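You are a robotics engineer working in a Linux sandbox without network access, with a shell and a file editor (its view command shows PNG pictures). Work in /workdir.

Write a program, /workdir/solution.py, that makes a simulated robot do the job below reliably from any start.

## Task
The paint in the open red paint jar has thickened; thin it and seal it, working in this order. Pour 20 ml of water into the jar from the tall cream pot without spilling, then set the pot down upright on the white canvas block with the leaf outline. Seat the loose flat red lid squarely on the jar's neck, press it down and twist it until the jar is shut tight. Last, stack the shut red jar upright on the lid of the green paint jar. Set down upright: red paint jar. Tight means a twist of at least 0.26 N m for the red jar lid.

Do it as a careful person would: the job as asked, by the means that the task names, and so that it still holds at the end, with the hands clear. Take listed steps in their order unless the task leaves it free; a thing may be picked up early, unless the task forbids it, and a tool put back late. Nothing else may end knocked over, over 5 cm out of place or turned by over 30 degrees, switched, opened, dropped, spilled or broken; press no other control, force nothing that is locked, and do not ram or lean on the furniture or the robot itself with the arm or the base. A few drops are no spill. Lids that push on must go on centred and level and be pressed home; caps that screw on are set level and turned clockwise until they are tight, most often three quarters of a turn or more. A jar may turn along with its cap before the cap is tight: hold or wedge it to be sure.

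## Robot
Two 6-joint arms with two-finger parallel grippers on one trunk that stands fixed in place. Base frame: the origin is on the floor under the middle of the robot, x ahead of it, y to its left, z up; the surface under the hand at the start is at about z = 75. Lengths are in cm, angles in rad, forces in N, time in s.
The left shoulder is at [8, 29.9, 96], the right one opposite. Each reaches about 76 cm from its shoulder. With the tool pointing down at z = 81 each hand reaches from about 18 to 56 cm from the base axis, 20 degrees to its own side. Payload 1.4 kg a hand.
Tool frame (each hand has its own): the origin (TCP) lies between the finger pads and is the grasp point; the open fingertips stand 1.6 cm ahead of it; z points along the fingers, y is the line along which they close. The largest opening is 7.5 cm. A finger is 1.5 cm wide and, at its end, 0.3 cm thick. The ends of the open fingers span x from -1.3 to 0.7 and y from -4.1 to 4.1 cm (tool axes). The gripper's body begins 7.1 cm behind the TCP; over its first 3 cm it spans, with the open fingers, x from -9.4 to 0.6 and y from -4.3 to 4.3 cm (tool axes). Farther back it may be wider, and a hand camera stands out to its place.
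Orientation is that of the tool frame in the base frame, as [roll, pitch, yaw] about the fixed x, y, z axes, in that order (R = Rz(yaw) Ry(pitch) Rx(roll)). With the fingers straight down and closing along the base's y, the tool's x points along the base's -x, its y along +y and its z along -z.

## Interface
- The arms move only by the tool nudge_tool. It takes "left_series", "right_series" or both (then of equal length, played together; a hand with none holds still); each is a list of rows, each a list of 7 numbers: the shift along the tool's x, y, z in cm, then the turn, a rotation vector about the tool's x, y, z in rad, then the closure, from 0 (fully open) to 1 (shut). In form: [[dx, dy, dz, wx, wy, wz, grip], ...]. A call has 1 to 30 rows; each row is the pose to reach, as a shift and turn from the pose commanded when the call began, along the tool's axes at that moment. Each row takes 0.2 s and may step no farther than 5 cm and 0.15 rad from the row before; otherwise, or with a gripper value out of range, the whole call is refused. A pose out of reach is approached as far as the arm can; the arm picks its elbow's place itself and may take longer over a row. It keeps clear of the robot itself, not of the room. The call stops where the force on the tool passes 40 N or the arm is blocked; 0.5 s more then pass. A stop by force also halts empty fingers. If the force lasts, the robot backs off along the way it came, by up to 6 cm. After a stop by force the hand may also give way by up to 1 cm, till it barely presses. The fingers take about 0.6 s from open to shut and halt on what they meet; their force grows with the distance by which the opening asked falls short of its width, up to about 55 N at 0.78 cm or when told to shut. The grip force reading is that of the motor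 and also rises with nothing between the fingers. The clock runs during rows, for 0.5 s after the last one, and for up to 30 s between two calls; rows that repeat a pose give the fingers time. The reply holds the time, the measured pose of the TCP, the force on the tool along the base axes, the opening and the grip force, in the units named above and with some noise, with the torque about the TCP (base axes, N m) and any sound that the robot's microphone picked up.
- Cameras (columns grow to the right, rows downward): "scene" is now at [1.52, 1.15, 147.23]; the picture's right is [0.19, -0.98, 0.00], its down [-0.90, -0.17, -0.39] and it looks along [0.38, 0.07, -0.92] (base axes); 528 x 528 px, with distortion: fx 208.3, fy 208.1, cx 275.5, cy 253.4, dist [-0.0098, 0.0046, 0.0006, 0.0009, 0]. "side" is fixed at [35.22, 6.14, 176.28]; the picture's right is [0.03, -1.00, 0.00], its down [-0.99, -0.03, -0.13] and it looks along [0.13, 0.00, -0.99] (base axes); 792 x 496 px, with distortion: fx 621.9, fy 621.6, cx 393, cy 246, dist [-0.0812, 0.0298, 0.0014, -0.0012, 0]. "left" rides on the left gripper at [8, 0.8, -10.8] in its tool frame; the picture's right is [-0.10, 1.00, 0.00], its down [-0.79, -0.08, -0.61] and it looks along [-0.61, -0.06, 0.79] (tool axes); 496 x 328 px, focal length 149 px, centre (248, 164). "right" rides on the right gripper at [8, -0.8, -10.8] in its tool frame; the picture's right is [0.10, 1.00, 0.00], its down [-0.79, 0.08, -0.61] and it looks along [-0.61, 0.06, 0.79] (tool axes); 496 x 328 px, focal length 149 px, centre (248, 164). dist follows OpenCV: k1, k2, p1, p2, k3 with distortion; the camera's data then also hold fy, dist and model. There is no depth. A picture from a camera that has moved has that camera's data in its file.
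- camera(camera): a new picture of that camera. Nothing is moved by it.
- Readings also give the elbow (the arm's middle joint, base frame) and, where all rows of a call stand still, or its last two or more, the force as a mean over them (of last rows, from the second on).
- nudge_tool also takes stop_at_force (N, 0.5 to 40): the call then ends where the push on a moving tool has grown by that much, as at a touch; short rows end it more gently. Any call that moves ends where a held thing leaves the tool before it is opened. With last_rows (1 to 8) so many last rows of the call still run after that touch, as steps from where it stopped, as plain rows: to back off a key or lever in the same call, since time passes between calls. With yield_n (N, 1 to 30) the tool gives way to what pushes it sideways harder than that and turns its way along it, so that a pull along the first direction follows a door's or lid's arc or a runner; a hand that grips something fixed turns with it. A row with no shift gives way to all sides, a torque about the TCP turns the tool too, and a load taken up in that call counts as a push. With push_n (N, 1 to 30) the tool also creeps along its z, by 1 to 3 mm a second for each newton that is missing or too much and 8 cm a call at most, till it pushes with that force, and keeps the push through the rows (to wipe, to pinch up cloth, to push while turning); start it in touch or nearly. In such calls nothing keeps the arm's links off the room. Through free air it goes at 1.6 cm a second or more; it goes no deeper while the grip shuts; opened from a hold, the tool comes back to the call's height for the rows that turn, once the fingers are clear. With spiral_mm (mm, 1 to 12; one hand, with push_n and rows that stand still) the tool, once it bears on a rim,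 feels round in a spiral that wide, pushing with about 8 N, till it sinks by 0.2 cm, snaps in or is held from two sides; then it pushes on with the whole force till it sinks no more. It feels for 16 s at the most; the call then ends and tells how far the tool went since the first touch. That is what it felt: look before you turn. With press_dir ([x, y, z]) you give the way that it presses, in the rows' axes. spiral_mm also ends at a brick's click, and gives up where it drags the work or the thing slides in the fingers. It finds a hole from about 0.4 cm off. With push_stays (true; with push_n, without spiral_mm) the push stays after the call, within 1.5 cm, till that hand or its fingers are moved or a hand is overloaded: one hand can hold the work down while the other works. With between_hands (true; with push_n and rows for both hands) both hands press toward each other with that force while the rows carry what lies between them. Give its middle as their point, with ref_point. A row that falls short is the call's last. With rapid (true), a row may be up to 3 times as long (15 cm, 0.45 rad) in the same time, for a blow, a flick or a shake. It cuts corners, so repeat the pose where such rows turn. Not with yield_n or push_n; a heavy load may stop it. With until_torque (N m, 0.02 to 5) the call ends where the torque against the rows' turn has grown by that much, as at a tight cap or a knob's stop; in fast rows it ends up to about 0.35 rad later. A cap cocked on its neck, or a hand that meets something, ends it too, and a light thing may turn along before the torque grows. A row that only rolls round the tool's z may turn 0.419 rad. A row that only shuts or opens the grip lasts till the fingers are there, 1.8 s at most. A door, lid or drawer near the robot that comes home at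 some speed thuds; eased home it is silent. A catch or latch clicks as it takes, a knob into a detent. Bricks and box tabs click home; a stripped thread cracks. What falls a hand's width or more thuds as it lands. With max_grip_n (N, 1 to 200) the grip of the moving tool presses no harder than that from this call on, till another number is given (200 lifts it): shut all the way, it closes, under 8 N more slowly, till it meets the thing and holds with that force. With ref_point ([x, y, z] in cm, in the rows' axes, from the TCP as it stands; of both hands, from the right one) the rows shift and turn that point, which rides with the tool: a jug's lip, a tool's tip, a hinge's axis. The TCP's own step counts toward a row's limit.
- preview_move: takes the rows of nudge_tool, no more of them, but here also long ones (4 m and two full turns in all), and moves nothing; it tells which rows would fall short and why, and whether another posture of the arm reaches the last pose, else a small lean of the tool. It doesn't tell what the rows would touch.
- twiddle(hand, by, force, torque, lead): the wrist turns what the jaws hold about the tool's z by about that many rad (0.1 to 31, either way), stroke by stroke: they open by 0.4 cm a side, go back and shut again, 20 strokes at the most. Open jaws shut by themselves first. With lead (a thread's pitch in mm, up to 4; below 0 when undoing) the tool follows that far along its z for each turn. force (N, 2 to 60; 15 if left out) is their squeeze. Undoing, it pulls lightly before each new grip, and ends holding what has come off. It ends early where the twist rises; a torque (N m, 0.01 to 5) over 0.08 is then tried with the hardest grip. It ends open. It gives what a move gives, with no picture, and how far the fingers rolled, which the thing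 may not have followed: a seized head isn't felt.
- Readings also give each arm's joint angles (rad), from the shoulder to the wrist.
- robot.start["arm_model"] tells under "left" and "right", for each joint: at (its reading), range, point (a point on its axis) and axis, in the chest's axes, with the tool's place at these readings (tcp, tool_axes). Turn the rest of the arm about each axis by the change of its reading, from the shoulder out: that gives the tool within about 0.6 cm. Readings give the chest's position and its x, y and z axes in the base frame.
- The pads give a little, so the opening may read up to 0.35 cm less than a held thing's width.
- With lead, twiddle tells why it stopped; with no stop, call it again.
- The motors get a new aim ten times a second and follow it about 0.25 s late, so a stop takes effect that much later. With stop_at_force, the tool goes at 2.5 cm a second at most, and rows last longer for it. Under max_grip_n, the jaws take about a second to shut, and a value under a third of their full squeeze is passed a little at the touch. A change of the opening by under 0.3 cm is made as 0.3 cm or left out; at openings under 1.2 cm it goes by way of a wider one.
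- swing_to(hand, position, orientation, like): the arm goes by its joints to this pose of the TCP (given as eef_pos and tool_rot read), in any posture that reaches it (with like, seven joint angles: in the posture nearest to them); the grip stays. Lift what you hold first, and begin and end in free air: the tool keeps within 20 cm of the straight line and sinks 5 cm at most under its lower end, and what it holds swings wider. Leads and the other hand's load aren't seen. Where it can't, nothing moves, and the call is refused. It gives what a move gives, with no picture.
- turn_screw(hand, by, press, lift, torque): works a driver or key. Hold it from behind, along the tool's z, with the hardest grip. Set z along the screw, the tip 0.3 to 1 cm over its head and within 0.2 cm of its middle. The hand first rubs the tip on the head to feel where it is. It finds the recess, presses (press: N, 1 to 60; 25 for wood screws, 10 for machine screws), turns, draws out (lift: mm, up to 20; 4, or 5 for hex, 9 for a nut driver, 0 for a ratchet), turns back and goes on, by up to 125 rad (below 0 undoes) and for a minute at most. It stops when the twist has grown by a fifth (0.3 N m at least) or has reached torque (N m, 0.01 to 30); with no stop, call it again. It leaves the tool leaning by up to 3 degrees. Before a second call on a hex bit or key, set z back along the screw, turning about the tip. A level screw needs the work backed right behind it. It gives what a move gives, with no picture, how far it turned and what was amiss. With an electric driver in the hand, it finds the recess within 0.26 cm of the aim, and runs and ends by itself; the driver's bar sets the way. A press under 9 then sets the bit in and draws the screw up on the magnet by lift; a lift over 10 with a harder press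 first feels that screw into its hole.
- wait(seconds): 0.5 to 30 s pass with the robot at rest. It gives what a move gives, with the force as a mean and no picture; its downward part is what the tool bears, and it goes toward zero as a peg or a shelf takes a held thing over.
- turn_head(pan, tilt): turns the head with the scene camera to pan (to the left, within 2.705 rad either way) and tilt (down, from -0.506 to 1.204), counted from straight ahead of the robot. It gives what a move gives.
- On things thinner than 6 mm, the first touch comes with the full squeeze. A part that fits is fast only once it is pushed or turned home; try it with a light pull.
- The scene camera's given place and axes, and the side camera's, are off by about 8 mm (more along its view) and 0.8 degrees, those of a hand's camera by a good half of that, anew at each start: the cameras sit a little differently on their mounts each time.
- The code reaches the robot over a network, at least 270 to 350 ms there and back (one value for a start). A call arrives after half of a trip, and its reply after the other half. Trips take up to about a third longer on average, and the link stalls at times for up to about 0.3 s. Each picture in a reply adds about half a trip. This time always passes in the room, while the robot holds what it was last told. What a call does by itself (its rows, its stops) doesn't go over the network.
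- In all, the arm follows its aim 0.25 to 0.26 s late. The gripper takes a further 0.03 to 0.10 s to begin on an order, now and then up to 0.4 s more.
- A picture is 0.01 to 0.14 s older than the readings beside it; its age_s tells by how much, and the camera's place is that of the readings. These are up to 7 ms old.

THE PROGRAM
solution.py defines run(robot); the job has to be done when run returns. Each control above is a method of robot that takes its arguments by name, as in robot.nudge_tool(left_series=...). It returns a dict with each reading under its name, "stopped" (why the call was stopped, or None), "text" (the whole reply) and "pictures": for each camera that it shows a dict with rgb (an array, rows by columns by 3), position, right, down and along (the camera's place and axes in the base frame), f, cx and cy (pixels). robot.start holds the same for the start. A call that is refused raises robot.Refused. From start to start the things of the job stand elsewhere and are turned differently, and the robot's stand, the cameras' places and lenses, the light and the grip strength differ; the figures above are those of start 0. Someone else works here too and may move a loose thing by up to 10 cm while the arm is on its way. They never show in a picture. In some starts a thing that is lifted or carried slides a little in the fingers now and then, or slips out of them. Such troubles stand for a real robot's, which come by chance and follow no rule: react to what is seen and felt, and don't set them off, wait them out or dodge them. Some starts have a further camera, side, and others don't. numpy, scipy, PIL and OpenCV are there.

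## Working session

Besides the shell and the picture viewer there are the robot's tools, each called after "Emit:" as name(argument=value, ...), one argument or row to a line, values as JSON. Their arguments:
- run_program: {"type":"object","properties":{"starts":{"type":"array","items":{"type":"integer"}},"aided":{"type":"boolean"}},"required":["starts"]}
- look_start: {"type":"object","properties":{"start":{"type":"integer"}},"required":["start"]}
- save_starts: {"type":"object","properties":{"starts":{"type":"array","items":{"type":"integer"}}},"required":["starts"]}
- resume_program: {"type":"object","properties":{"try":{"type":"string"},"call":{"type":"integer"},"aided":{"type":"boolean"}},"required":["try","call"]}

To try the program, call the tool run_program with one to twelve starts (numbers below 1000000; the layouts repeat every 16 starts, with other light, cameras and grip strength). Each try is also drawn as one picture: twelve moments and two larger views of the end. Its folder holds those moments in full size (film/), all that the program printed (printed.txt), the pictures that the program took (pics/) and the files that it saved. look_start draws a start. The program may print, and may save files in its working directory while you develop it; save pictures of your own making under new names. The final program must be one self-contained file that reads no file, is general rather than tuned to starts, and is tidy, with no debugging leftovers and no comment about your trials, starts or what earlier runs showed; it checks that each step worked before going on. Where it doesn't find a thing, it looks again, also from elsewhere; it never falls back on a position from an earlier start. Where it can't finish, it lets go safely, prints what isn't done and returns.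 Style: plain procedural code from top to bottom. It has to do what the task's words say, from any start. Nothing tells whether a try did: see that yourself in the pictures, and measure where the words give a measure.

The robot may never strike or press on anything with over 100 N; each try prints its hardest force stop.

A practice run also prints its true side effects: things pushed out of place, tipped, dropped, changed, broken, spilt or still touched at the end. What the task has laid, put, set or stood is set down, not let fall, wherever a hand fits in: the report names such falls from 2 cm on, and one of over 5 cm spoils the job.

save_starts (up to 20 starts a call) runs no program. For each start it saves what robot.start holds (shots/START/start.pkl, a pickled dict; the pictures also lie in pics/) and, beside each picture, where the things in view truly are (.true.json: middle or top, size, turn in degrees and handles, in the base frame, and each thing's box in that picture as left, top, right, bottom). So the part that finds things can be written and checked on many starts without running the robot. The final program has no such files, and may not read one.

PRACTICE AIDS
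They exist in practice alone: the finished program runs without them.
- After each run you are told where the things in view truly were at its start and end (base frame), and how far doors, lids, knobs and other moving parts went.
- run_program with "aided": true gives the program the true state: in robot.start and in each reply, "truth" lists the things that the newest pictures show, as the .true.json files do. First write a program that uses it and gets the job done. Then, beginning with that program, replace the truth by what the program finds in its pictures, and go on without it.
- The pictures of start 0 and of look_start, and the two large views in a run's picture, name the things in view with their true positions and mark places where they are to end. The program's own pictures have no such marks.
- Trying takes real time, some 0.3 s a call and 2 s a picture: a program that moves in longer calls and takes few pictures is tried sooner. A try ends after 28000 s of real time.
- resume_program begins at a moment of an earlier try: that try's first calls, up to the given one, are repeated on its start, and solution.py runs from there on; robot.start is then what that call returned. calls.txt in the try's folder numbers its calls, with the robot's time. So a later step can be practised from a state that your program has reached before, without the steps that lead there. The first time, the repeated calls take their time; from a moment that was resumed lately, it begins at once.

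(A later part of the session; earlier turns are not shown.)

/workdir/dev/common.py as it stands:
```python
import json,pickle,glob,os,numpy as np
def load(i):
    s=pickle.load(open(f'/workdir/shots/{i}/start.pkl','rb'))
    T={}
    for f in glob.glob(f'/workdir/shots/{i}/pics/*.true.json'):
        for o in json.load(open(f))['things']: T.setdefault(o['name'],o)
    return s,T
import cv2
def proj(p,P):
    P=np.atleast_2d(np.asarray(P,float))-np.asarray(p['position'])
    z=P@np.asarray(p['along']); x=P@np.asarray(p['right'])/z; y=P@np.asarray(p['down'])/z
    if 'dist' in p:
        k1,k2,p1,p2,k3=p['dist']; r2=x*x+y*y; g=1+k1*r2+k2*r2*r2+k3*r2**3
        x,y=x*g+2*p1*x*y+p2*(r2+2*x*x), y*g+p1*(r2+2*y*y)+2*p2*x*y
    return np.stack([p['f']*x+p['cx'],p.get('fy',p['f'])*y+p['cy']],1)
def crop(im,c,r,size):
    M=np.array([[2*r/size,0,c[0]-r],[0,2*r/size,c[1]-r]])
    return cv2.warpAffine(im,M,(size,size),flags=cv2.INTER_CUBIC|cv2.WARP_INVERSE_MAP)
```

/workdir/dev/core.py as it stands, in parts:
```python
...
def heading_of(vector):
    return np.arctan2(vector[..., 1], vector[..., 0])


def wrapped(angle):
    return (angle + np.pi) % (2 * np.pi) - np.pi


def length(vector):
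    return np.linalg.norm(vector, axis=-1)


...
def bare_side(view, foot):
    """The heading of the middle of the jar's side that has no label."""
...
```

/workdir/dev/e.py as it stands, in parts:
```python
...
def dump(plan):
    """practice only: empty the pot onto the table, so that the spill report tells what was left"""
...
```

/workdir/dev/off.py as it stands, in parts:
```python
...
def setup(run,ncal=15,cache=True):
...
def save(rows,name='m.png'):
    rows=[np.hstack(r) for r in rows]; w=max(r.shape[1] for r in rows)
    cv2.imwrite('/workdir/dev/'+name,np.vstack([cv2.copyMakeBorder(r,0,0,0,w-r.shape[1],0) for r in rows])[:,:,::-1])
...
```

```bash
cd /workdir/dev && cat p8_seal.py p9_run.py; cat build.sh x0.py
```

```text
# ---------------------------------------------------------------- shutting the jar

SEAT = 4.9                                  # the height of the shut lid's lower edge over the jar's foot
STROKE = np.linspace(1.7, -1.7, 7)          # the hand's headings in a clockwise stroke, from the arm's bearing
TIGHT = 0.6                                 # the twist to be read, in N m: what is asked for, the wrists' friction and a reserve


def twist_merits(arm, feet):
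    """Merits of making a whole stroke on the lid of the jar at each of `feet`."""
    headings = heading_of(feet - arm.base)[:, None] + STROKE
    return merits(arm, poses_at(feet[:, None] + 8 * UP, headings, np.pi / 2), solids(JAR, LID), LID.opening)


def take_lid():
    """Take the lid from above, with a hand that can twist it on.  Lid and jar are moved first where that needs it."""
    load = lid_hold() if world.capped else make_load(LID, np.pi / 2, LID.grip)
    for _ in range(3):
        holds = {arm.name: handholds(arm, load, [load.thing.foot])[0] for arm in world.arms}
        arms = [arm for arm in nearest_arms(JAR.foot) if holds[arm.name].max() > 0]
        for arm in arms:
            if twist_merits(arm, JAR.foot[None])[0] > 1.1 and meeting(arm):
                pick_up(arm, load, HEADINGS[holds[arm.name].argmax()])
                return arm
        spots = [spot for arm in arms or nearest_arms(JAR.foot) for spot in work_spots(arm) if twist_merits(arm, spot[None])[0] > 1.5]
        if spots:
            bring(JAR if arms else load.thing, spots[:20])
    raise Trouble("no hand reaches both the lid and the jar from above")


def touch_down(arm, pose):
    """Lower the held lid from just over a pose till it bears lightly.  Returns where its foot then is."""
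    bear(arm, LID.weight)
    glide(arm, np.r_[pose_of(arm)[:2], pose[2] + 0.5, pose[3:]], moved(pose, up=0.5), speed=3)
    settle(arm, moved(pose, up=0.5), within=0.1, tries=2)
    glide(arm, moved(pose, up=-0.1), speed=1.5)
    bear(arm, -4)
    print(f"touch {pose_of(arm)[:3] - pose[:3]}")  #DEV
    return carried_foot(arm)


def find_mouth(arm):
    """Where the jar's mouth is, from the red ring that shows beside the lid while that rests on the rim."""
    lid = solid(carried_foot(arm), LID.height, LID.radius)
    guess = at_height(JAR.foot, lid.foot[2] - JAR.height)
    foot, score = locate(look(arm.name), JAR, guess, reach=0.4, screens=[lid])
    print(f"mouth {foot - guess} off {lid.foot - foot} {score:.2f}")  #DEV
    return (foot if score > 0.1 else guess) + JAR.height * UP


def seat_lid(arm):
    """Rest the held lid beside the middle of the jar's rim, then set it down round the middle till it sinks over the neck."""
    heading = heading_of(JAR.foot - arm.base) + STROKE[0]
    for spread in (0.07, 0.1, 0.13, 0.07, 0.16):
        view = sight(arm, JAR, poses_at(JAR.foot, heading, np.pi / 2))
        position, axes = forward(arm, arm.joints)
        foot, score = locate(view, LID, carried_foot(arm), reach=1.0)
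        print(f"lid in hand {arm.load.foot} {(foot - position) @ axes} {score:.2f}")  #DEV
        if score > 0.2:
            arm.load.foot = (foot - position) @ axes
        beside = placing_pose(arm.load, JAR.foot + JAR.height * UP + 1.1 * level_way(heading), heading)
        travel(arm, moved(beside, up=2), CARRYING_SPEED)
        if abs(touch_down(arm, beside)[2] - JAR.foot[2] - JAR.height) < 0.9:
            mouth, drift = find_mouth(arm), np.zeros(3)
            for n in range(8):
                wanted = mouth + spread * np.sqrt(n) * level_way(2.4 * n)
                miss = touch_down(arm, placing_pose(arm.load, wanted - drift, heading)) - wanted
                if miss[2] < -0.4:
                    return
                drift += 0.4 * at_height(miss, 0)
        bear(arm, LID.weight)
        glide(arm, moved(pose_of(arm), up=2), speed=3)
    raise Trouble("the lid doesn't go down over the neck")


def screw_on(arm):
    """Press the seated lid and turn it most of the way down its thread; the hand then has the jar by its lid."""
    bear(arm, -8)
    JAR.foot = at_height(carried_foot(arm), TABLE)
    poses = placing_pose(arm.load, carried_foot(arm), heading_of(JAR.foot - arm.base) + STROKE)
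    arm.load.foot = arm.load.foot + (0, 0, carried_foot(arm)[2] - TABLE - 0.3)
    arm.load.thing = JAR
    set_capped(True)
    glide(arm, *poses[1:], speed=15, slack=True)
    print(f"twisted: {pose_of(arm) - poses[-1]} T {arm.torque} F {arm.force}")  #DEV
    bear(arm, 0)


def lid_hold():
    """The jar, held from above by its lid."""
    load = make_load(JAR, np.pi / 2, SEAT + LID.grip)
    load.width = 2 * LID.radius
    return load


def set_capped(capped):
    """With its lid on, the jar is one thing with it."""
    world.capped, LID.foot = capped, None
    JAR.height, JAR.rims = (SEAT + LID.height, [(LID.radius, SEAT + LID.height, SEAT, 1)]) if capped else (6.0, RING)


def meeting(capper):
    """Where to lift the jar by its lid, and the pose in which the other hand, level, can then take its body; or None."""
    holder, bodies = mate_of(capper), solids(JAR)
    shifts = np.stack(choices(np.arange(-18, 19, 3), np.arange(-18, 19, 3), (9.0, 10.5, 12.0)), 1)
    for foot in JAR.foot + shifts[np.argsort(length(shifts[:, :2]) + 4 * shifts[:, 2])]:
        holds = poses_at(foot + 1.7 * UP, HEADINGS, 0.1)
        twists = placing_pose(lid_hold(), foot, HEADINGS[:, None] + (0.8, 0.35, -0.1, -0.6))
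        coming = np.stack([moved(holds, back=share * APPROACH) for share in (0, 0.5, 1)], 1)
        scores = np.minimum(merits(holder, coming, bodies, FULL_OPENING) + 0.3, merits(capper, twists, bodies, LID.opening))
        for n in np.argsort(-scores)[:(scores > 1.3).sum() * (map_value(world.table, foot[None])[0] > 6)]:
            others = arm_balls(capper, joints_for(capper, twists[n])[0], LID.opening).reshape(-1, 4)
            balls = arm_balls(holder, joints_for(holder, holds[n])[0], FULL_OPENING)
            gaps = cdist(balls[:, :3], others[:, :3]) - balls[:, 3:] - others[:, 3]
            if gaps[(balls[:, 3:] > 1.5) | (others[:, 3] > 1.5)].min() > 2:
                waiting = arm_balls(capper, joints_for(capper, twists[n, 0])[0], LID.opening, lid_hold())
                if find_way(holder, coming[n, -1], waiting + (0, 0, 0, ARM_MARGIN + 0.5)):
                    return foot, holds[n]
    return None


def twist(capper, foot, heading):
    """Turn the lid by one stroke while the other hand holds the jar.  Returns the twist that is read at its end."""
    holder, turned, torque = mate_of(capper), 0.0, 0.0
    while turned < 1.4 and torque < TIGHT:
        turned += 0.06 if torque > 0.25 else 0.14
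        glide(capper, placing_pose(capper.load, foot, heading - turned), speed=4, slack=True)
        pause()
        torque = (capper.torque[2] - holder.torque[2]) / 2
        print(f"turned {turned:.2f} twist {torque:.2f}") if torque > 0.2 or turned > 1.39 else 0  #DEV
    bear(capper, JAR.weight)
    return torque


def tighten(capper):
    """Lift the jar by its lid, hold its body with the other hand and twist till the lid is tight."""
    holder, place = mate_of(capper), meeting(capper)
    if not place:
        raise Trouble("the hands can't meet at the jar")
    foot, hold = place
    print(f"meeting {foot} {hold}")  #DEV
    first = placing_pose(capper.load, foot, hold[3] + 0.8)
    set_jaws(holder, FULL_OPENING)
    capper.weight = JAR.weight
    glide(capper, moved(pose_of(capper), up=CARRYING_HEIGHT), speed=3)
    travel(capper, first, CARRYING_SPEED)
    settle(capper, first)
    travel(holder, moved(hold, back=APPROACH))
    glide(holder, moved(hold, back=4.5), speed=5)
    settle(holder, moved(hold, back=4.5))
    glide(holder, hold, speed=4)
    for _ in range(6):
        settle(holder, hold, within=0.25)
        if not grip(holder, 2 * JAR.radius):
            if holder.opening < 2 * JAR.radius:
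                set_capped(False)
                capper.load, capper.weight = make_load(LID, np.pi / 2, LID.grip), LID.weight
            raise Trouble(f"the {holder.name} hand missed the jar")
        torque = twist(capper, foot, first[3])
        set_jaws(holder, FULL_OPENING)
        if torque >= TIGHT:
            print(f"the lid is tight: {torque:.2f} N m read")
            glide(holder, moved(pose_of(holder), back=APPROACH), speed=5)
            return park(holder)
        glide(capper, first, speed=12, slack=True)
        settle(capper, first)
    raise Trouble("the lid doesn't get tight")


# ---------------------------------------------------------------- the job

def wake_up():
    """Clear the view, then find out from pictures of the table where the hands and cameras truly are."""
    for arm in world.arms:
        if pose_of(arm)[2] < 95:
            sweep_to(arm, pose_of(arm) + (-3, 0, 7, 0, 0))
        sweep_to(arm, parking_pose(arm))
    views = []
    for _ in range(2):
        views += hand_views()
        if calibrate(views):
            return align_head(overview(), views)
    raise Trouble("the pictures of the table don't agree")


def check_canvas():
    """Make sure from close by that the canvas found is the one with the leaf."""
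    if not may_show_leaf(sight(nearest_arms(CANVAS.foot)[0], CANVAS), CANVAS):
        CANVAS.doubts.append((CANVAS.foot, 0.0))
        raise Trouble("that canvas shows no leaf")


def ready_jar():
    """Stand the jar where it can be filled, its bare side towards the watching hand.  Returns the plan for pouring."""
    arm = nearest_arms(JAR.foot)[0]
    for _ in range(4):
        sight(arm, JAR)
        plan = plan_pouring()
        print(f"plan {plan.pourer.name} p{plan.load.pitch} {plan.foot} {plan.ready} h {plan.heading:.2f} sw {plan.swing} side {plan.side:.2f} bare {JAR.yaw:.2f}")  #DEV
        if plan.ready:
            return plan
        arm = bring(JAR, [plan.foot], plan.side)
    raise Trouble("the jar can't be stood ready for pouring")


def thin_paint():
    if world.poured < WANTED - 2.5:
        check_canvas()
        plan = ready_jar()
        sight(plan.pourer, JAR)
        pick_up(plan.pourer, plan.load, plan.taking)
        pour(plan)
    if abs(world.poured - WANTED) > 2.5:
        print(f"the level shows {world.poured:.0f} ml instead of {WANTED:.0f} ml")


def pot_is_away():
    """Whether the pot stands wholly on the canvas."""
    inside = abs((POT.foot - CANVAS.foot) @ about(2, CANVAS.yaw))[:2] < np.subtract(CANVAS.half, POT.radius - 0.5)
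    return inside.all() and not held(POT)


def put_pot_away():
    arm = nearest_arms(POT.foot)[0] if pot_is_away() else bring(POT, canvas_places())
    sight(arm, POT)
    print(f"pot on canvas at {(POT.foot - CANVAS.foot) @ about(2, CANVAS.yaw)}")  #DEV
    if not pot_is_away():
        raise Trouble("the pot doesn't stand wholly on the canvas")


def shut_jar():
    arm = take_lid()
    if not world.capped:
        seat_lid(arm)
        screw_on(arm)
    tighten(arm)


def stack_jar():
    move = take_for(JAR, [GREEN.foot + GREEN.height * UP])
    sight(move.arm, GREEN, placing_pose(move.arm.load, move.foot, move.leaving))
    set_down(move.arm, GREEN.foot + GREEN.height * UP, move.leaving)
    sight(move.arm, JAR)
    print(f"stacked off by {JAR.foot - GREEN.foot}")  #DEV
    if length(JAR.foot[:2] - GREEN.foot[:2]) > 1.5:
        raise Trouble("the red jar doesn't stand in the middle of the green lid")


def back_off(arm):
    """Take an empty hand away from whatever it is at."""
    arm.weight = 0.0
    if arm.closure > 0 and arm.opening > 1:
        bear(arm, 0)
        set_jaws(arm, FULL_OPENING)
    if pose_of(arm)[2] < 92:
        for back, up in ((8, 0), (5, 0), (2, 4), (0, 6)):
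            if joints_for(arm, moved(pose_of(arm), up, back))[1] > 0:
                return glide(arm, moved(pose_of(arm), up, back), speed=5, slack=True)


def put_back(arm):
    """Stand what a hand holds where it came from, or else on the nearest bare spot."""
    thing = arm.load.thing
    spots = bare_spots(thing, gap=2.0)
    bring(thing, [thing.foot, *spots[np.argsort(length(spots - thing.foot))[:15]]])


def make_safe():
    """Put down what is held and clear both hands, the empty ones first."""
    for arm in sorted(world.arms, key=lambda arm: arm.load is not None):
        for action in (put_back, put_back) * bool(arm.load) + (back_off, park):
            try:
                if bool(arm.load) == (action is put_back):
                    action(arm)
            except (Trouble, world.robot.Refused) as trouble:
                print(trouble)


def run(robot):
    steps = [(thin_paint, "pouring 20 ml of water into the red jar", THINGS),
             (put_pot_away, "standing the pot on the leaf canvas", THINGS),
             (shut_jar, "shutting the red jar tight", [LID, JAR, GREEN]),
             (stack_jar, "stacking the red jar on the green jar", [JAR, GREEN])]
    troubles, calibrated, surveyed = 0, False, False
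    world.robot = robot
    world.left, world.right = world.arms = [make_arm(name, robot.start) for name in ("left", "right")]
    while steps and troubles < 8:
        step, _, things = steps[0]
        try:
            if not calibrated:
                wake_up()
                calibrated = True
            if not surveyed:
                survey([thing for thing in things if not (thing is LID and world.capped) and not held(thing)])
                surveyed = True
            step()
            steps.pop(0)
        except (Trouble, robot.Refused) as trouble:
            print(trouble)
            troubles, surveyed = troubles + 1, False
            make_safe()
    make_safe()
    print("not done: " + "; ".join(text for _, text, _ in steps) if steps else "done")
#!/bin/bash
# build.sh [experiment.py]  -> dev build ; build.sh final -> clean build ; build.sh core -> only core.py
cd /workdir/dev; cat p[0-9]_*.py > core.py
if [ "$1" = core ]; then exit; fi
if [ "$1" = final ]; then grep -v '#DEV' core.py > ../solution.py; else cat core.py $1 devwrap.py > ../solution.py; fi
python3 -m py_compile ../solution.py; rm -rf ../__pycache__

for _t,_n in zip(THINGS,('red jar lid','red paint jar','brush pot','green paint jar','leaf canvas block')): _t.tname=_n
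def foot(n):
    o=world.robot.truth[n]; return at_height(o['centre'],o['foot_top_z'][0])
def tr(*things):
    T=world.robot.truth
    if T: print('   ',*[f"{t.name} {T[t.tname]['centre']} y{T[t.tname]['yaw']:.0f} t{T[t.tname]['tilt']} "+str({k:v for k,v in T[t.tname].items() if k not in('size','box','name','centre','yaw','tilt','foot_top_z')} or '') for t in things if t.tname in T])
def st(a,tag=''):
    p,R=forward(a,a.joints); print(tag,a.name[0],pose_of(a),'roll %.3f'%R[2,1],'F',a.force,'T',a.torque,'w',a.opening)
def dump(plan):
    """practice only: empty the pot onto the table, so that the spill report tells what was left"""
    R=plan.pourer; park(mate_of(R))
    for f in sorted(bare_spots(JAR,2),key=lambda f:length(f-at_height(pose_of(R),75))):
        if length(f-JAR.foot)<9: continue
        H,S=choices(HEADINGS,(-.8,0,.8)); T=np.r_[TILTS,1.7]
        m=merits(R,pouring_poses(R.load,f,H[:,None],S[:,None],T),solids(POT),7,R.load)
        if m.max()>0:
            P=pouring_poses(R.load,f,H[m.argmax()],S[m.argmax()],T); travel(R,P[0]); glide(R,*P[1:],speed=14); pause(4); return
```

```bash
cd /workdir/dev && cat t86.py t87.py off.py; cat tail.sh; ls ../runs | tail -15; ls shots ../shots 2>/dev/null | head -40
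```

```text
# cache of unrolled wall strips for all logged pours
from off import *
import sys,re,glob,io,contextlib
S={}
HH=np.arange(0.8,4.2,0.02); AA=np.linspace(-1.3,1.3,53)
for f in sorted(sum([glob.glob(f'../runs/{a}*/debug.txt') for a in sys.argv[1:]],[])):
    run=f.split('/')[2]; txt=open(f).read()
    ks={int(k):float(p) for k,p in re.findall(r'#(\d+) (?:level \S+ poured|early) (\S+)',txt)}
    if not ks: continue
    with contextlib.redirect_stdout(io.StringIO()):
        D,V,T=setup(run); k0=min(ks)
        JAR.foot=np.array([p for k,p in re.findall(r'#(\d+) sight red jar \[(.*?)\]',txt) if int(k)<k0][-1].split(),float)
        kr=[int(k) for k in re.findall(r'#(\d+) ring',txt) if int(k)<k0][-1]
        shift=jar_shift([v for v in V if v.call==kr][0])
    out=[]
    for v in V:
        if v.call in ks and len(out)<60:
            v.position=v.position-shift
            ways=level_way(heading_of(JAR.foot-v.position)+AA)
            out.append((ks[v.call],sample_finely(v.rgb.astype(np.float32),project(v,JAR.foot+2.7*ways+HH[:,None,None]*UP)).astype(np.float16)))
            off=wrapped(heading_of(v.position-JAR.foot)-np.radians(v.truth['red paint jar']['yaw']+90)); h=v.position[2]-75; d=length((v.position-JAR.foot)[:2])
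    S[run]=dict(pics=out,off=off,h=h,d=d)
pickle.dump(S,open('cache/strips.pkl','wb'))
from off import *
S=pickle.load(open('cache/strips.pkl','rb')); ims=[]
for run,s in sorted(S.items(),key=lambda e:e[1]['off']):
    im=np.vstack([cv2.resize(s['pics'][i][1][::-1].astype(np.uint8),(159,130)) for i in (0,-2)])
    cv2.putText(im,f"{run[9:]} {s['off']:.2f}",(2,255),0,.5,(0,0,255),1); im[:,0]=0; ims.append(im)
save([ims[i:i+11] for i in range(0,len(ims),11)])
# offline helpers
import core,pickle,os,numpy as np,cv2
from core import *
from common import crop
np.set_printoptions(precision=2,suppress=True,linewidth=200)
def setup(run,ncal=15,cache=True):
    D=pickle.load(open(f'/workdir/runs/{run}/log.pkl','rb'))
    world.head_error=np.zeros(6); world.left,world.right=world.arms=[make_arm(n,D['start']) for n in('left','right')]
    V=[]; T={o['name']:o for o in D['start'].get('truth',[])}
    for k,e in enumerate(D['log']):
        if e['name']!='camera' and not isinstance(e['reply'],tuple) and 'left_eef_pos' in e['reply'] and k+1<len(D['log']) and D['log'][k+1]['name']=='camera':
            for a in world.arms: read_arm(a,e['reply'])
        if e['name']=='camera':
            v=make_view(e['kw']['camera'],e['reply']['pictures'][e['kw']['camera']]); v.call=k+1
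            T=dict(T); T.update({o['name']:o for o in e['reply'].get('truth',[])}); v.truth=T; V.append(v)
    f=f'/workdir/dev/cache/{run}.pkl'; os.makedirs('/workdir/dev/cache',exist_ok=True)
    if cache and os.path.exists(f): e=pickle.load(open(f,'rb')); apply_errors(e[:26],[]); world.head_error=e[26:32]
    else:
        H=[v for v in V if v.arm][:14]; calibrate(H); align_head([v for v in V if not v.arm and v.call>H[-1].call][0],H)
        pickle.dump(np.r_[np.concatenate([np.r_[a.offsets,a.sag,a.mount[0]-a.read_mount[0],turn_vector(a.mount[1]@a.read_mount[1].T)] for a in world.arms]),world.head_error],open(f,'wb'))
    for v in V: place_view(v)
    return D,V,T
def save(rows,name='m.png'):
    rows=[np.hstack(r) for r in rows]; w=max(r.shape[1] for r in rows)
    cv2.imwrite('/workdir/dev/'+name,np.vstack([cv2.copyMakeBorder(r,0,0,0,w-r.shape[1],0) for r in rows])[:,:,::-1])
def zoom(v,P,r,size,pts=(),im=None):
    c=project(v,np.asarray(P,float)) if len(P)==3 else np.array(P); out=crop(v.rgb if im is None else im,c,r,size)
    for Q,col in pts:
        for u in project(v,np.asarray(Q,float)).reshape(-1,2): cv2.circle(out,tuple(np.round((u-c+r)*size/(2*r)).astype(int).tolist()),1,col,-1)
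    return out
def circ(c,r,z,n=40): return at_height(c,z)+r*level_way(np.arange(n)*2*np.pi/n)
#!/bin/bash
# tail.sh run [pattern to drop]
grep -v -E "^#[0-9]+ (ring|step|wood on|${2:-zzz})" /workdir/runs/$1*/debug.txt | cut -c1-150
058_start105
058_start107
058_start98
059_start400
059_start401
059_start402
059_start403
059_start404
059_start405
059_start406
059_start411
059_start412
059_start413
059_start414
059_start415
../shots:
0
1
10
11
12
13
14
15
16
17
18
19
2
3
4
5
6
7
8
9
```

```bash
cd /workdir/dev && ./build.sh core && cat > t88.py <<'E'
# bare_side estimates against truth over all logged sightings of the open jar
from off import *
import sys,re,glob,io,contextlib
rows=[]
for f in sorted(sum([glob.glob(f'../runs/{a}*/debug.txt') for a in sys.argv[1:]],[])):
    run=f.split('/')[2]; txt=open(f).read()
    plans=[int(k) for k in re.findall(r'#(\d+) plan',txt)]
    if not plans: continue
    with contextlib.redirect_stdout(io.StringIO()): D,V,T=setup(run)
    for k,p in re.findall(r'#(\d+) sight red jar \[(.*?)\]',txt):
        if int(k) in plans:
            v=[v for v in V if v.call==int(k)][0]; foot=np.array(p.split(),float)
            true=np.radians(v.truth['red paint jar']['yaw']+90)
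            rows.append(dict(run=run,call=int(k),rgb=v.rgb,position=v.position,axes=v.axes,focal=v.focal,middle=v.middle,dist=v.dist,foot=foot,true=true,truth=v.truth))
pickle.dump(rows,open('cache/bare.pkl','wb'))
for r in rows:
    v=SimpleNamespace(**r); print(v.run,v.call,'view off %.2f'%wrapped(heading_of(v.position-v.foot)-v.true),'err %.2f'%wrapped(bare_side(v,v.foot)-v.true),'eye',np.round([length((v.position-v.foot)[:2]),v.position[2]-75],1))
E
time python3 t88.py 056 057 058 059
```

```text
057_start300 56 view off 0.46 err 0.45 eye [ 8.4 20.6]
057_start301 57 view off -2.38 err 0.73 eye [10.4 16.3]
057_start302 58 view off 2.38 err -0.78 eye [ 7.9 20.5]
057_start302 82 view off -1.67 err -0.07 eye [ 7.4 20.8]
057_start302 106 view off -0.44 err -0.44 eye [ 7.4 20.7]
057_start303 58 view off -2.16 err 0.87 eye [ 8.5 20.3]
057_start303 86 view off 0.25 err 0.25 eye [ 7.6 20.4]
057_start304 58 view off -1.72 err 0.06 eye [ 9.  19.6]
057_start304 82 view off -0.89 err -0.51 eye [ 7.3 19.9]
057_start305 56 view off 0.79 err 0.68 eye [ 8.1 19.9]
057_start305 74 view off 0.77 err 0.69 eye [ 8.  19.7]
057_start305 114 view off 0.79 err 0.66 eye [ 8.3 19.9]
057_start305 132 view off 0.78 err 0.68 eye [ 8.1 20.1]
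057_start306 57 view off 1.37 err 0.00 eye [ 7.3 20.4]
057_start306 82 view off 2.54 err -0.60 eye [ 7.  19.6]
057_start307 57 view off 1.14 err -0.07 eye [ 7.  20.1]
057_start307 77 view off 0.70 err 0.68 eye [ 7.4 20.1]
057_start308 56 view off -2.25 err 0.57 eye [10.4 16.1]
057_start308 86 view off 1.74 err 0.04 eye [ 7.2 19.8]
057_start308 108 view off 0.86 err 0.39 eye [ 7.4 19.9]
057_start309 57 view off 2.48 err -0.67 eye [ 7.2 20.1]
057_start309 104 view off 2.52 err -0.62 eye [ 7.4 20.3]
057_start309 152 view off 2.06 err -0.86 eye [ 7.4 20.2]
057_start309 182 view off -1.55 err 0.05 eye [ 7.  20.2]
057_start310 58 view off -0.56 err -0.55 eye [ 8.7 19.9]
057_start312 57 view off -2.12 err 0.92 eye [ 7.  19.4]
058_start100 56 view off -2.27 err 0.38 eye [12.9 18.4]
058_start100 79 view off 3.10 err -0.05 eye [ 7.7 20.1]
058_start101 57 view off 2.42 err -0.72 eye [ 7.9 20.6]
058_start102 58 view off -0.55 err -0.54 eye [ 8.6 20.4]
058_start103 57 view off 0.04 err 0.04 eye [ 8.  20.1]
058_start103 81 view off -0.03 err -0.04 eye [12.4 18.6]
058_start104 57 view off -2.09 err 0.49 eye [ 7.9 20. ]
058_start105 58 view off 2.20 err -0.59 eye [10.9 16.4]
058_start105 84 view off -1.00 err -0.03 eye [ 9.7 16.6]
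058_start107 58 view off -2.97 err 0.17 eye [ 8.4 20. ]
058_start107 86 view off 0.59 err 0.59 eye [ 7.9 19.9]
058_start98 57 view off 1.47 err -0.04 eye [ 8.3 21. ]
058_start98 86 view off 2.55 err -0.60 eye [ 7.8 20.4]
059_start400 58 view off -1.73 err -0.03 eye [ 8.4 20.6]
059_start400 83 view off -0.95 err -0.59 eye [ 6.6 20.5]
059_start401 56 view off 0.79 err 0.56 eye [ 8.1 19.8]
059_start402 57 view off 1.43 err 0.00 eye [10.4 17. ]
059_start402 80 view off 2.50 err -0.65 eye [ 6.8 20.2]
059_start403 58 view off 1.15 err -0.60 eye [ 7.4 20.4]
059_start403 81 view off 0.23 err 0.23 eye [ 7.3 20.4]
059_start404 56 view off -2.28 err 0.78 eye [13.  18.4]
059_start404 82 view off 1.74 err -0.09 eye [ 6.9 19.8]
059_start404 104 view off 2.52 err -0.62 eye [ 7.7 20.1]
059_start405 57 view off 2.45 err -0.70 eye [ 7.4 19.5]
059_start406 58 view off -0.57 err -0.57 eye [ 8.5 20.3]
059_start411 58 view off -2.97 err 0.18 eye [ 8.4 20.5]
059_start411 88 view off 0.58 err 0.59 eye [ 7.5 20.5]
059_start412 56 view off 0.51 err 0.50 eye [ 9.  20.8]
059_start413 57 view off -2.37 err 0.73 eye [10.5 16.8]
059_start414 58 view off 2.39 err -0.75 eye [10.4 17. ]
059_start414 86 view off -1.43 err -0.02 eye [10.  17.2]
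059_start415 58 view off -2.19 err 0.84 eye [ 8.3 19.9]
059_start415 84 view off -0.06 err -0.07 eye [ 7.9 20.2]
real	0m2.790s
user	0m2.136s
sys	0m0.579s
```

```bash
cd /workdir/dev && cat > t89.py <<'E'
from off import *
S=pickle.load(open('cache/strips.pkl','rb'))
HH=np.arange(0.8,4.2,0.02); AA=np.linspace(-1.3,1.3,53)
def old(strip,prev=None):
    glow=(strip.astype(np.float32)@(2,-1,0))[HH<3.39][:,abs(AA)<=.76]; H=HH[HH<3.39]
    steps=-ndimage.gaussian_filter1d(np.median(glow,1),3,axis=0,order=1)
    near=steps*(abs(H-H[steps.argmax()])<0.2)
    return np.average(H,weights=np.maximum(near-0.4*near.max(),0)),steps.max(),(steps-near).max()
def new(strip,prev=None,span=.9,n=18):
    glow=(strip.astype(np.float32)@(2,-1,0))[HH<3.39][:,abs(AA)<=span+.01]; H=HH[HH<3.39]
    glow=glow[:,np.argsort(glow[H>3.0].mean(0))[:n]]
    steps=-ndimage.gaussian_filter1d(np.median(glow,1),3,axis=0,order=1)
    near=steps*(abs(H-H[steps.argmax()])<0.2)
    return np.average(H,weights=np.maximum(near-0.4*near.max(),0)),steps.max(),(steps-near).max()
for run,s in sorted(S.items(),key=lambda e:e[1]['off']):
    out=[]
    for f in (old,lambda x:new(x,span=.75,n=15),lambda x:new(x,span=.9,n=14)):
        L=np.array([f(p[1]) for p in s['pics']]); base=[p[0] for p in s['pics']]
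        z=L[:3,0]
        out.append('%.2f sd%.2f -> %5.1f (%.1f/%.1f worst %.2f)'%(z.mean(),24*z.std(),24*(L[-2,0]-z.mean()),L[:,1].mean(),L[:,2].mean(),(L[:,2]/L[:,1]).max()))
    print(run[:3],run[9:].ljust(3),'%5.2f'%s['off'],' | '.join(out))
E
python3 t89.py
```

```text
059 405 -1.23 2.93 sd0.27 ->  -0.4 (4.4/3.8 worst 0.98) | 1.82 sd0.24 ->  -0.9 (5.2/2.4 worst 0.54) | 1.83 sd0.33 ->  -1.0 (5.2/2.3 worst 0.54)
058 101 -1.18 1.77 sd0.21 ->  21.5 (4.2/3.1 worst 0.99) | 1.80 sd0.27 ->  18.4 (5.1/2.2 worst 0.59) | 1.80 sd0.26 ->  18.6 (5.1/2.2 worst 0.60)
047 206 -0.63 1.78 sd0.24 ->  18.9 (6.6/1.7 worst 0.34) | 1.78 sd0.14 ->  18.9 (7.0/1.6 worst 0.32) | 1.78 sd0.10 ->  19.0 (7.2/1.6 worst 0.34)
059 414 -0.62 1.80 sd0.47 ->  18.4 (5.6/1.7 worst 0.38) | 1.79 sd0.19 ->  18.7 (5.8/1.7 worst 0.37) | 1.79 sd0.23 ->  18.7 (5.9/1.8 worst 0.39)
057 309 -0.49 1.79 sd0.28 ->  21.2 (5.1/1.0 worst 0.47) | 1.80 sd0.36 ->  20.9 (5.2/1.1 worst 0.49) | 1.80 sd0.42 ->  21.0 (5.3/1.1 worst 0.47)
058 105 -0.48 1.73 sd0.13 ->  19.7 (5.9/1.4 worst 0.47) | 1.72 sd0.16 ->  20.2 (6.1/1.6 worst 0.54) | 1.73 sd0.33 ->  19.9 (6.0/1.6 worst 0.60)
047 213 -0.46 1.76 sd0.35 ->  21.6 (5.5/1.4 worst 0.46) | 1.76 sd0.29 ->  21.8 (5.7/1.4 worst 0.42) | 1.76 sd0.29 ->  21.9 (5.8/1.3 worst 0.39)
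059 415 -0.39 1.74 sd0.33 ->  18.4 (4.4/1.9 worst 0.69) | 1.73 sd0.28 ->  18.6 (4.5/1.9 worst 0.67) | 1.73 sd0.34 ->  18.6 (4.5/1.9 worst 0.66)
057 304 -0.37 1.82 sd0.13 ->  19.0 (6.4/1.9 worst 0.41) | 1.82 sd0.11 ->  19.2 (6.6/1.9 worst 0.37) | 1.82 sd0.12 ->  19.2 (6.7/2.1 worst 0.49)
047 212 -0.37 1.77 sd0.28 ->  21.5 (5.7/2.0 worst 0.74) | 1.81 sd1.65 ->  20.4 (6.0/2.2 worst 0.64) | 1.80 sd1.20 ->  20.6 (6.0/2.3 worst 0.75)
047 208 -0.36 1.85 sd0.23 ->  20.1 (4.6/1.6 worst 0.40) | 1.84 sd0.23 ->  20.1 (5.0/1.7 worst 0.40) | 1.84 sd0.22 ->  20.1 (5.1/1.8 worst 0.41)
059 404 -0.35 1.75 sd0.32 ->  19.2 (3.2/1.4 worst 0.55) | 1.75 sd0.34 ->  20.0 (3.2/1.4 worst 0.55) | 1.75 sd0.37 ->  20.2 (3.3/1.5 worst 0.57)
059 400 -0.35 1.83 sd0.59 ->  20.1 (4.6/1.4 worst 0.60) | 1.82 sd0.62 ->  21.1 (5.1/1.5 worst 0.54) | 1.81 sd0.57 ->  21.4 (5.1/1.6 worst 0.56)
059 403 -0.29 1.76 sd0.84 ->  18.9 (3.1/1.6 worst 0.75) | 1.76 sd0.75 ->  18.7 (3.2/1.7 worst 0.86) | 1.76 sd0.75 ->  18.4 (3.1/1.7 worst 0.96)
057 306 -0.21 1.79 sd0.28 ->  22.0 (4.9/1.5 worst 0.55) | 1.80 sd0.16 ->  21.5 (4.9/1.4 worst 0.46) | 1.80 sd0.17 ->  21.4 (4.9/1.4 worst 0.50)
058 98  -0.19 1.84 sd0.62 ->  21.5 (4.9/1.8 worst 0.72) | 1.84 sd0.64 ->  21.4 (4.9/1.8 worst 0.70) | 1.85 sd0.67 ->  21.5 (4.9/1.8 worst 0.68)
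059 402 -0.18 1.83 sd0.35 ->  20.0 (3.5/1.4 worst 0.68) | 1.82 sd0.60 ->  20.2 (3.5/1.5 worst 0.62) | 1.83 sd0.30 ->  20.1 (3.5/1.5 worst 0.60)
047 210 -0.17 1.84 sd0.41 ->  20.9 (4.7/1.8 worst 0.49) | 1.84 sd0.52 ->  20.8 (4.6/1.9 worst 0.56) | 1.84 sd0.43 ->  20.7 (4.6/1.9 worst 0.57)
057 310 -0.09 1.79 sd0.21 ->  20.1 (7.5/2.5 worst 0.46) | 1.81 sd0.20 ->  19.8 (7.6/2.6 worst 0.45) | 1.81 sd0.22 ->  19.8 (7.5/2.5 worst 0.46)
059 406 -0.08 1.73 sd0.25 ->  19.1 (5.6/1.8 worst 0.58) | 1.72 sd0.27 ->  19.8 (5.7/1.7 worst 0.67) | 1.72 sd0.30 ->  19.2 (5.8/1.7 worst 0.49)
058 102 -0.08 1.78 sd0.16 ->  18.8 (5.3/2.3 worst 0.60) | 1.79 sd0.24 ->  18.6 (5.2/2.2 worst 0.65) | 1.78 sd0.21 ->  18.6 (5.2/2.2 worst 0.69)
047 215 -0.06 1.77 sd0.58 ->  22.2 (5.2/1.5 worst 0.45) | 1.75 sd0.45 ->  23.2 (5.5/1.8 worst 0.40) | 1.74 sd0.59 ->  23.1 (5.5/2.0 worst 0.47)
057 302 -0.02 1.86 sd0.67 ->  20.9 (5.6/1.8 worst 0.50) | 1.86 sd0.60 ->  20.9 (5.8/2.1 worst 0.48) | 1.87 sd0.65 ->  20.8 (5.7/2.2 worst 0.49)
059 412  0.01 1.70 sd0.61 ->  21.1 (6.1/1.3 worst 0.28) | 1.71 sd0.62 ->  21.0 (6.2/1.4 worst 0.30) | 1.70 sd0.58 ->  21.1 (6.2/1.4 worst 0.32)
057 300  0.02 1.76 sd0.22 ->  18.6 (4.1/1.6 worst 0.64) | 1.76 sd0.20 ->  18.8 (4.0/1.6 worst 0.83) | 1.76 sd0.24 ->  18.8 (4.0/1.6 worst 0.82)
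047 209  0.09 1.72 sd1.37 ->  18.5 (7.1/1.0 worst 0.42) | 1.72 sd1.33 ->  18.7 (7.4/1.2 worst 0.43) | 1.72 sd1.33 ->  18.8 (7.4/1.1 worst 0.42)
058 103  0.11 1.82 sd0.24 ->  19.7 (5.8/1.5 worst 0.36) | 1.80 sd0.32 ->  19.8 (6.1/1.8 worst 0.36) | 1.80 sd0.45 ->  19.7 (6.1/1.9 worst 0.42)
047 211  0.12 1.86 sd2.77 ->  17.3 (3.5/1.2 worst 0.45) | 1.87 sd3.01 ->  17.3 (3.5/1.2 worst 0.52) | 1.87 sd3.00 ->  17.9 (3.4/1.3 worst 0.50)
057 307  0.14 1.80 sd0.62 ->  25.2 (4.3/2.0 worst 0.69) | 1.79 sd0.63 ->  25.5 (4.4/1.9 worst 0.60) | 1.78 sd0.97 ->  25.9 (4.4/2.0 worst 0.64)
059 411  0.16 1.76 sd1.04 ->  20.2 (3.3/1.5 worst 0.71) | 1.78 sd0.68 ->  20.3 (3.2/1.5 worst 0.81) | 1.76 sd1.07 ->  20.7 (3.2/1.4 worst 0.90)
058 107  0.18 1.83 sd0.61 ->  16.7 (4.2/1.9 worst 0.65) | 1.83 sd0.78 ->  16.4 (4.4/2.1 worst 0.70) | 1.85 sd0.52 ->  15.7 (4.3/1.9 worst 0.70)
058 100  0.19 1.79 sd0.77 ->  18.8 (3.8/1.1 worst 0.53) | 1.80 sd0.63 ->  18.4 (3.7/1.1 worst 0.70) | 1.81 sd0.73 ->  18.4 (3.7/1.1 worst 0.70)
059 401  0.22 1.74 sd0.23 ->  19.7 (6.7/1.2 worst 0.44) | 1.73 sd0.07 ->  20.0 (7.1/1.3 worst 0.50) | 1.73 sd0.09 ->  20.0 (7.1/1.3 worst 0.60)
057 305  0.23 1.73 sd0.06 ->  19.7 (7.7/1.5 worst 0.28) | 1.73 sd0.04 ->  19.8 (8.0/1.5 worst 0.32) | 1.73 sd0.08 ->  19.9 (8.1/1.5 worst 0.33)
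057 308  0.28 1.79 sd0.14 ->  19.0 (6.1/2.0 worst 0.51) | 1.80 sd0.14 ->  18.8 (6.2/2.1 worst 0.57) | 1.81 sd0.10 ->  18.7 (6.1/2.1 worst 0.49)
047 214  0.33 1.88 sd0.27 ->  21.8 (4.2/1.5 worst 0.66) | 1.90 sd0.11 ->  21.3 (4.4/1.5 worst 0.73) | 1.91 sd0.14 ->  21.1 (4.4/1.4 worst 0.47)
047 203  0.38 1.85 sd0.72 ->  20.6 (5.7/1.6 worst 0.37) | 1.84 sd0.83 ->  20.2 (5.9/1.8 worst 0.39) | 1.85 sd0.81 ->  20.5 (6.0/1.9 worst 0.42)
058 104  0.51 1.80 sd0.40 ->  20.8 (5.8/2.2 worst 0.67) | 1.82 sd0.38 ->  20.4 (6.0/2.1 worst 0.64) | 1.81 sd0.37 ->  20.7 (6.0/2.0 worst 0.68)
057 312  0.51 1.88 sd0.97 ->  18.9 (3.6/2.2 worst 0.77) | 1.91 sd1.18 ->  18.2 (3.7/2.0 worst 0.81) | 1.91 sd1.10 ->  17.9 (3.8/1.8 worst 0.58)
057 303  0.63 1.82 sd0.54 ->  21.9 (6.6/2.2 worst 0.60) | 1.81 sd0.42 ->  22.1 (6.8/2.3 worst 0.48) | 1.81 sd0.65 ->  22.0 (6.6/1.9 worst 0.46)
047 205  0.68 1.77 sd0.19 ->  20.4 (4.6/2.6 worst 0.80) | 1.76 sd0.22 ->  20.6 (4.7/2.5 worst 0.75) | 1.76 sd0.14 ->  20.9 (4.6/2.7 worst 0.79)
059 413  0.69 1.75 sd0.62 ->  20.8 (4.7/1.9 worst 0.63) | 1.77 sd0.21 ->  20.2 (4.8/1.9 worst 0.62) | 1.77 sd0.16 ->  20.5 (4.8/1.8 worst 0.56)
057 301  0.70 1.77 sd0.77 ->  19.2 (5.8/2.1 worst 0.50) | 1.80 sd0.72 ->  18.6 (5.9/2.1 worst 0.61) | 1.79 sd0.76 ->  19.1 (5.6/2.2 worst 0.62)
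```

```bash
cd /workdir/dev && cat > t90.py <<'E'
from off import *
S=pickle.load(open('cache/strips.pkl','rb'))
HH=np.arange(0.8,4.2,0.02); AA=np.linspace(-1.3,1.3,53); H=HH[HH<3.39]
def prof(strip,span=.75,n=18):
    glow=(strip.astype(np.float32)@(2,-1,0))[HH<3.39][:,abs(AA)<=span+.01]
    glow=glow[:,np.argsort(glow[H>3.0].mean(0))[:n]]
    return -ndimage.gaussian_filter1d(np.median(glow,1),3,axis=0,order=1)
ims=[]
for run,s in sorted(S.items(),key=lambda e:e[1]['off']):
    P=np.array([prof(p[1]) for p in s['pics']]).T[::-1]
    im=cv2.applyColorMap(np.clip(P/P.max()*255,0,255).astype(np.uint8),cv2.COLORMAP_INFERNO)[:,:,::-1]
    im=cv2.resize(im,(140,200),interpolation=cv2.INTER_NEAREST); im=np.ascontiguousarray(im)
    cv2.putText(im,f"{run[9:]} {s['off']:.2f}",(2,195),0,.45,(255,255,255),1); im[:,0]=255; im[0]=255; ims.append(im)
save([ims[i:i+11] for i in range(0,len(ims),11)])
E
python3 t90.py
```

```text
(no output)
```

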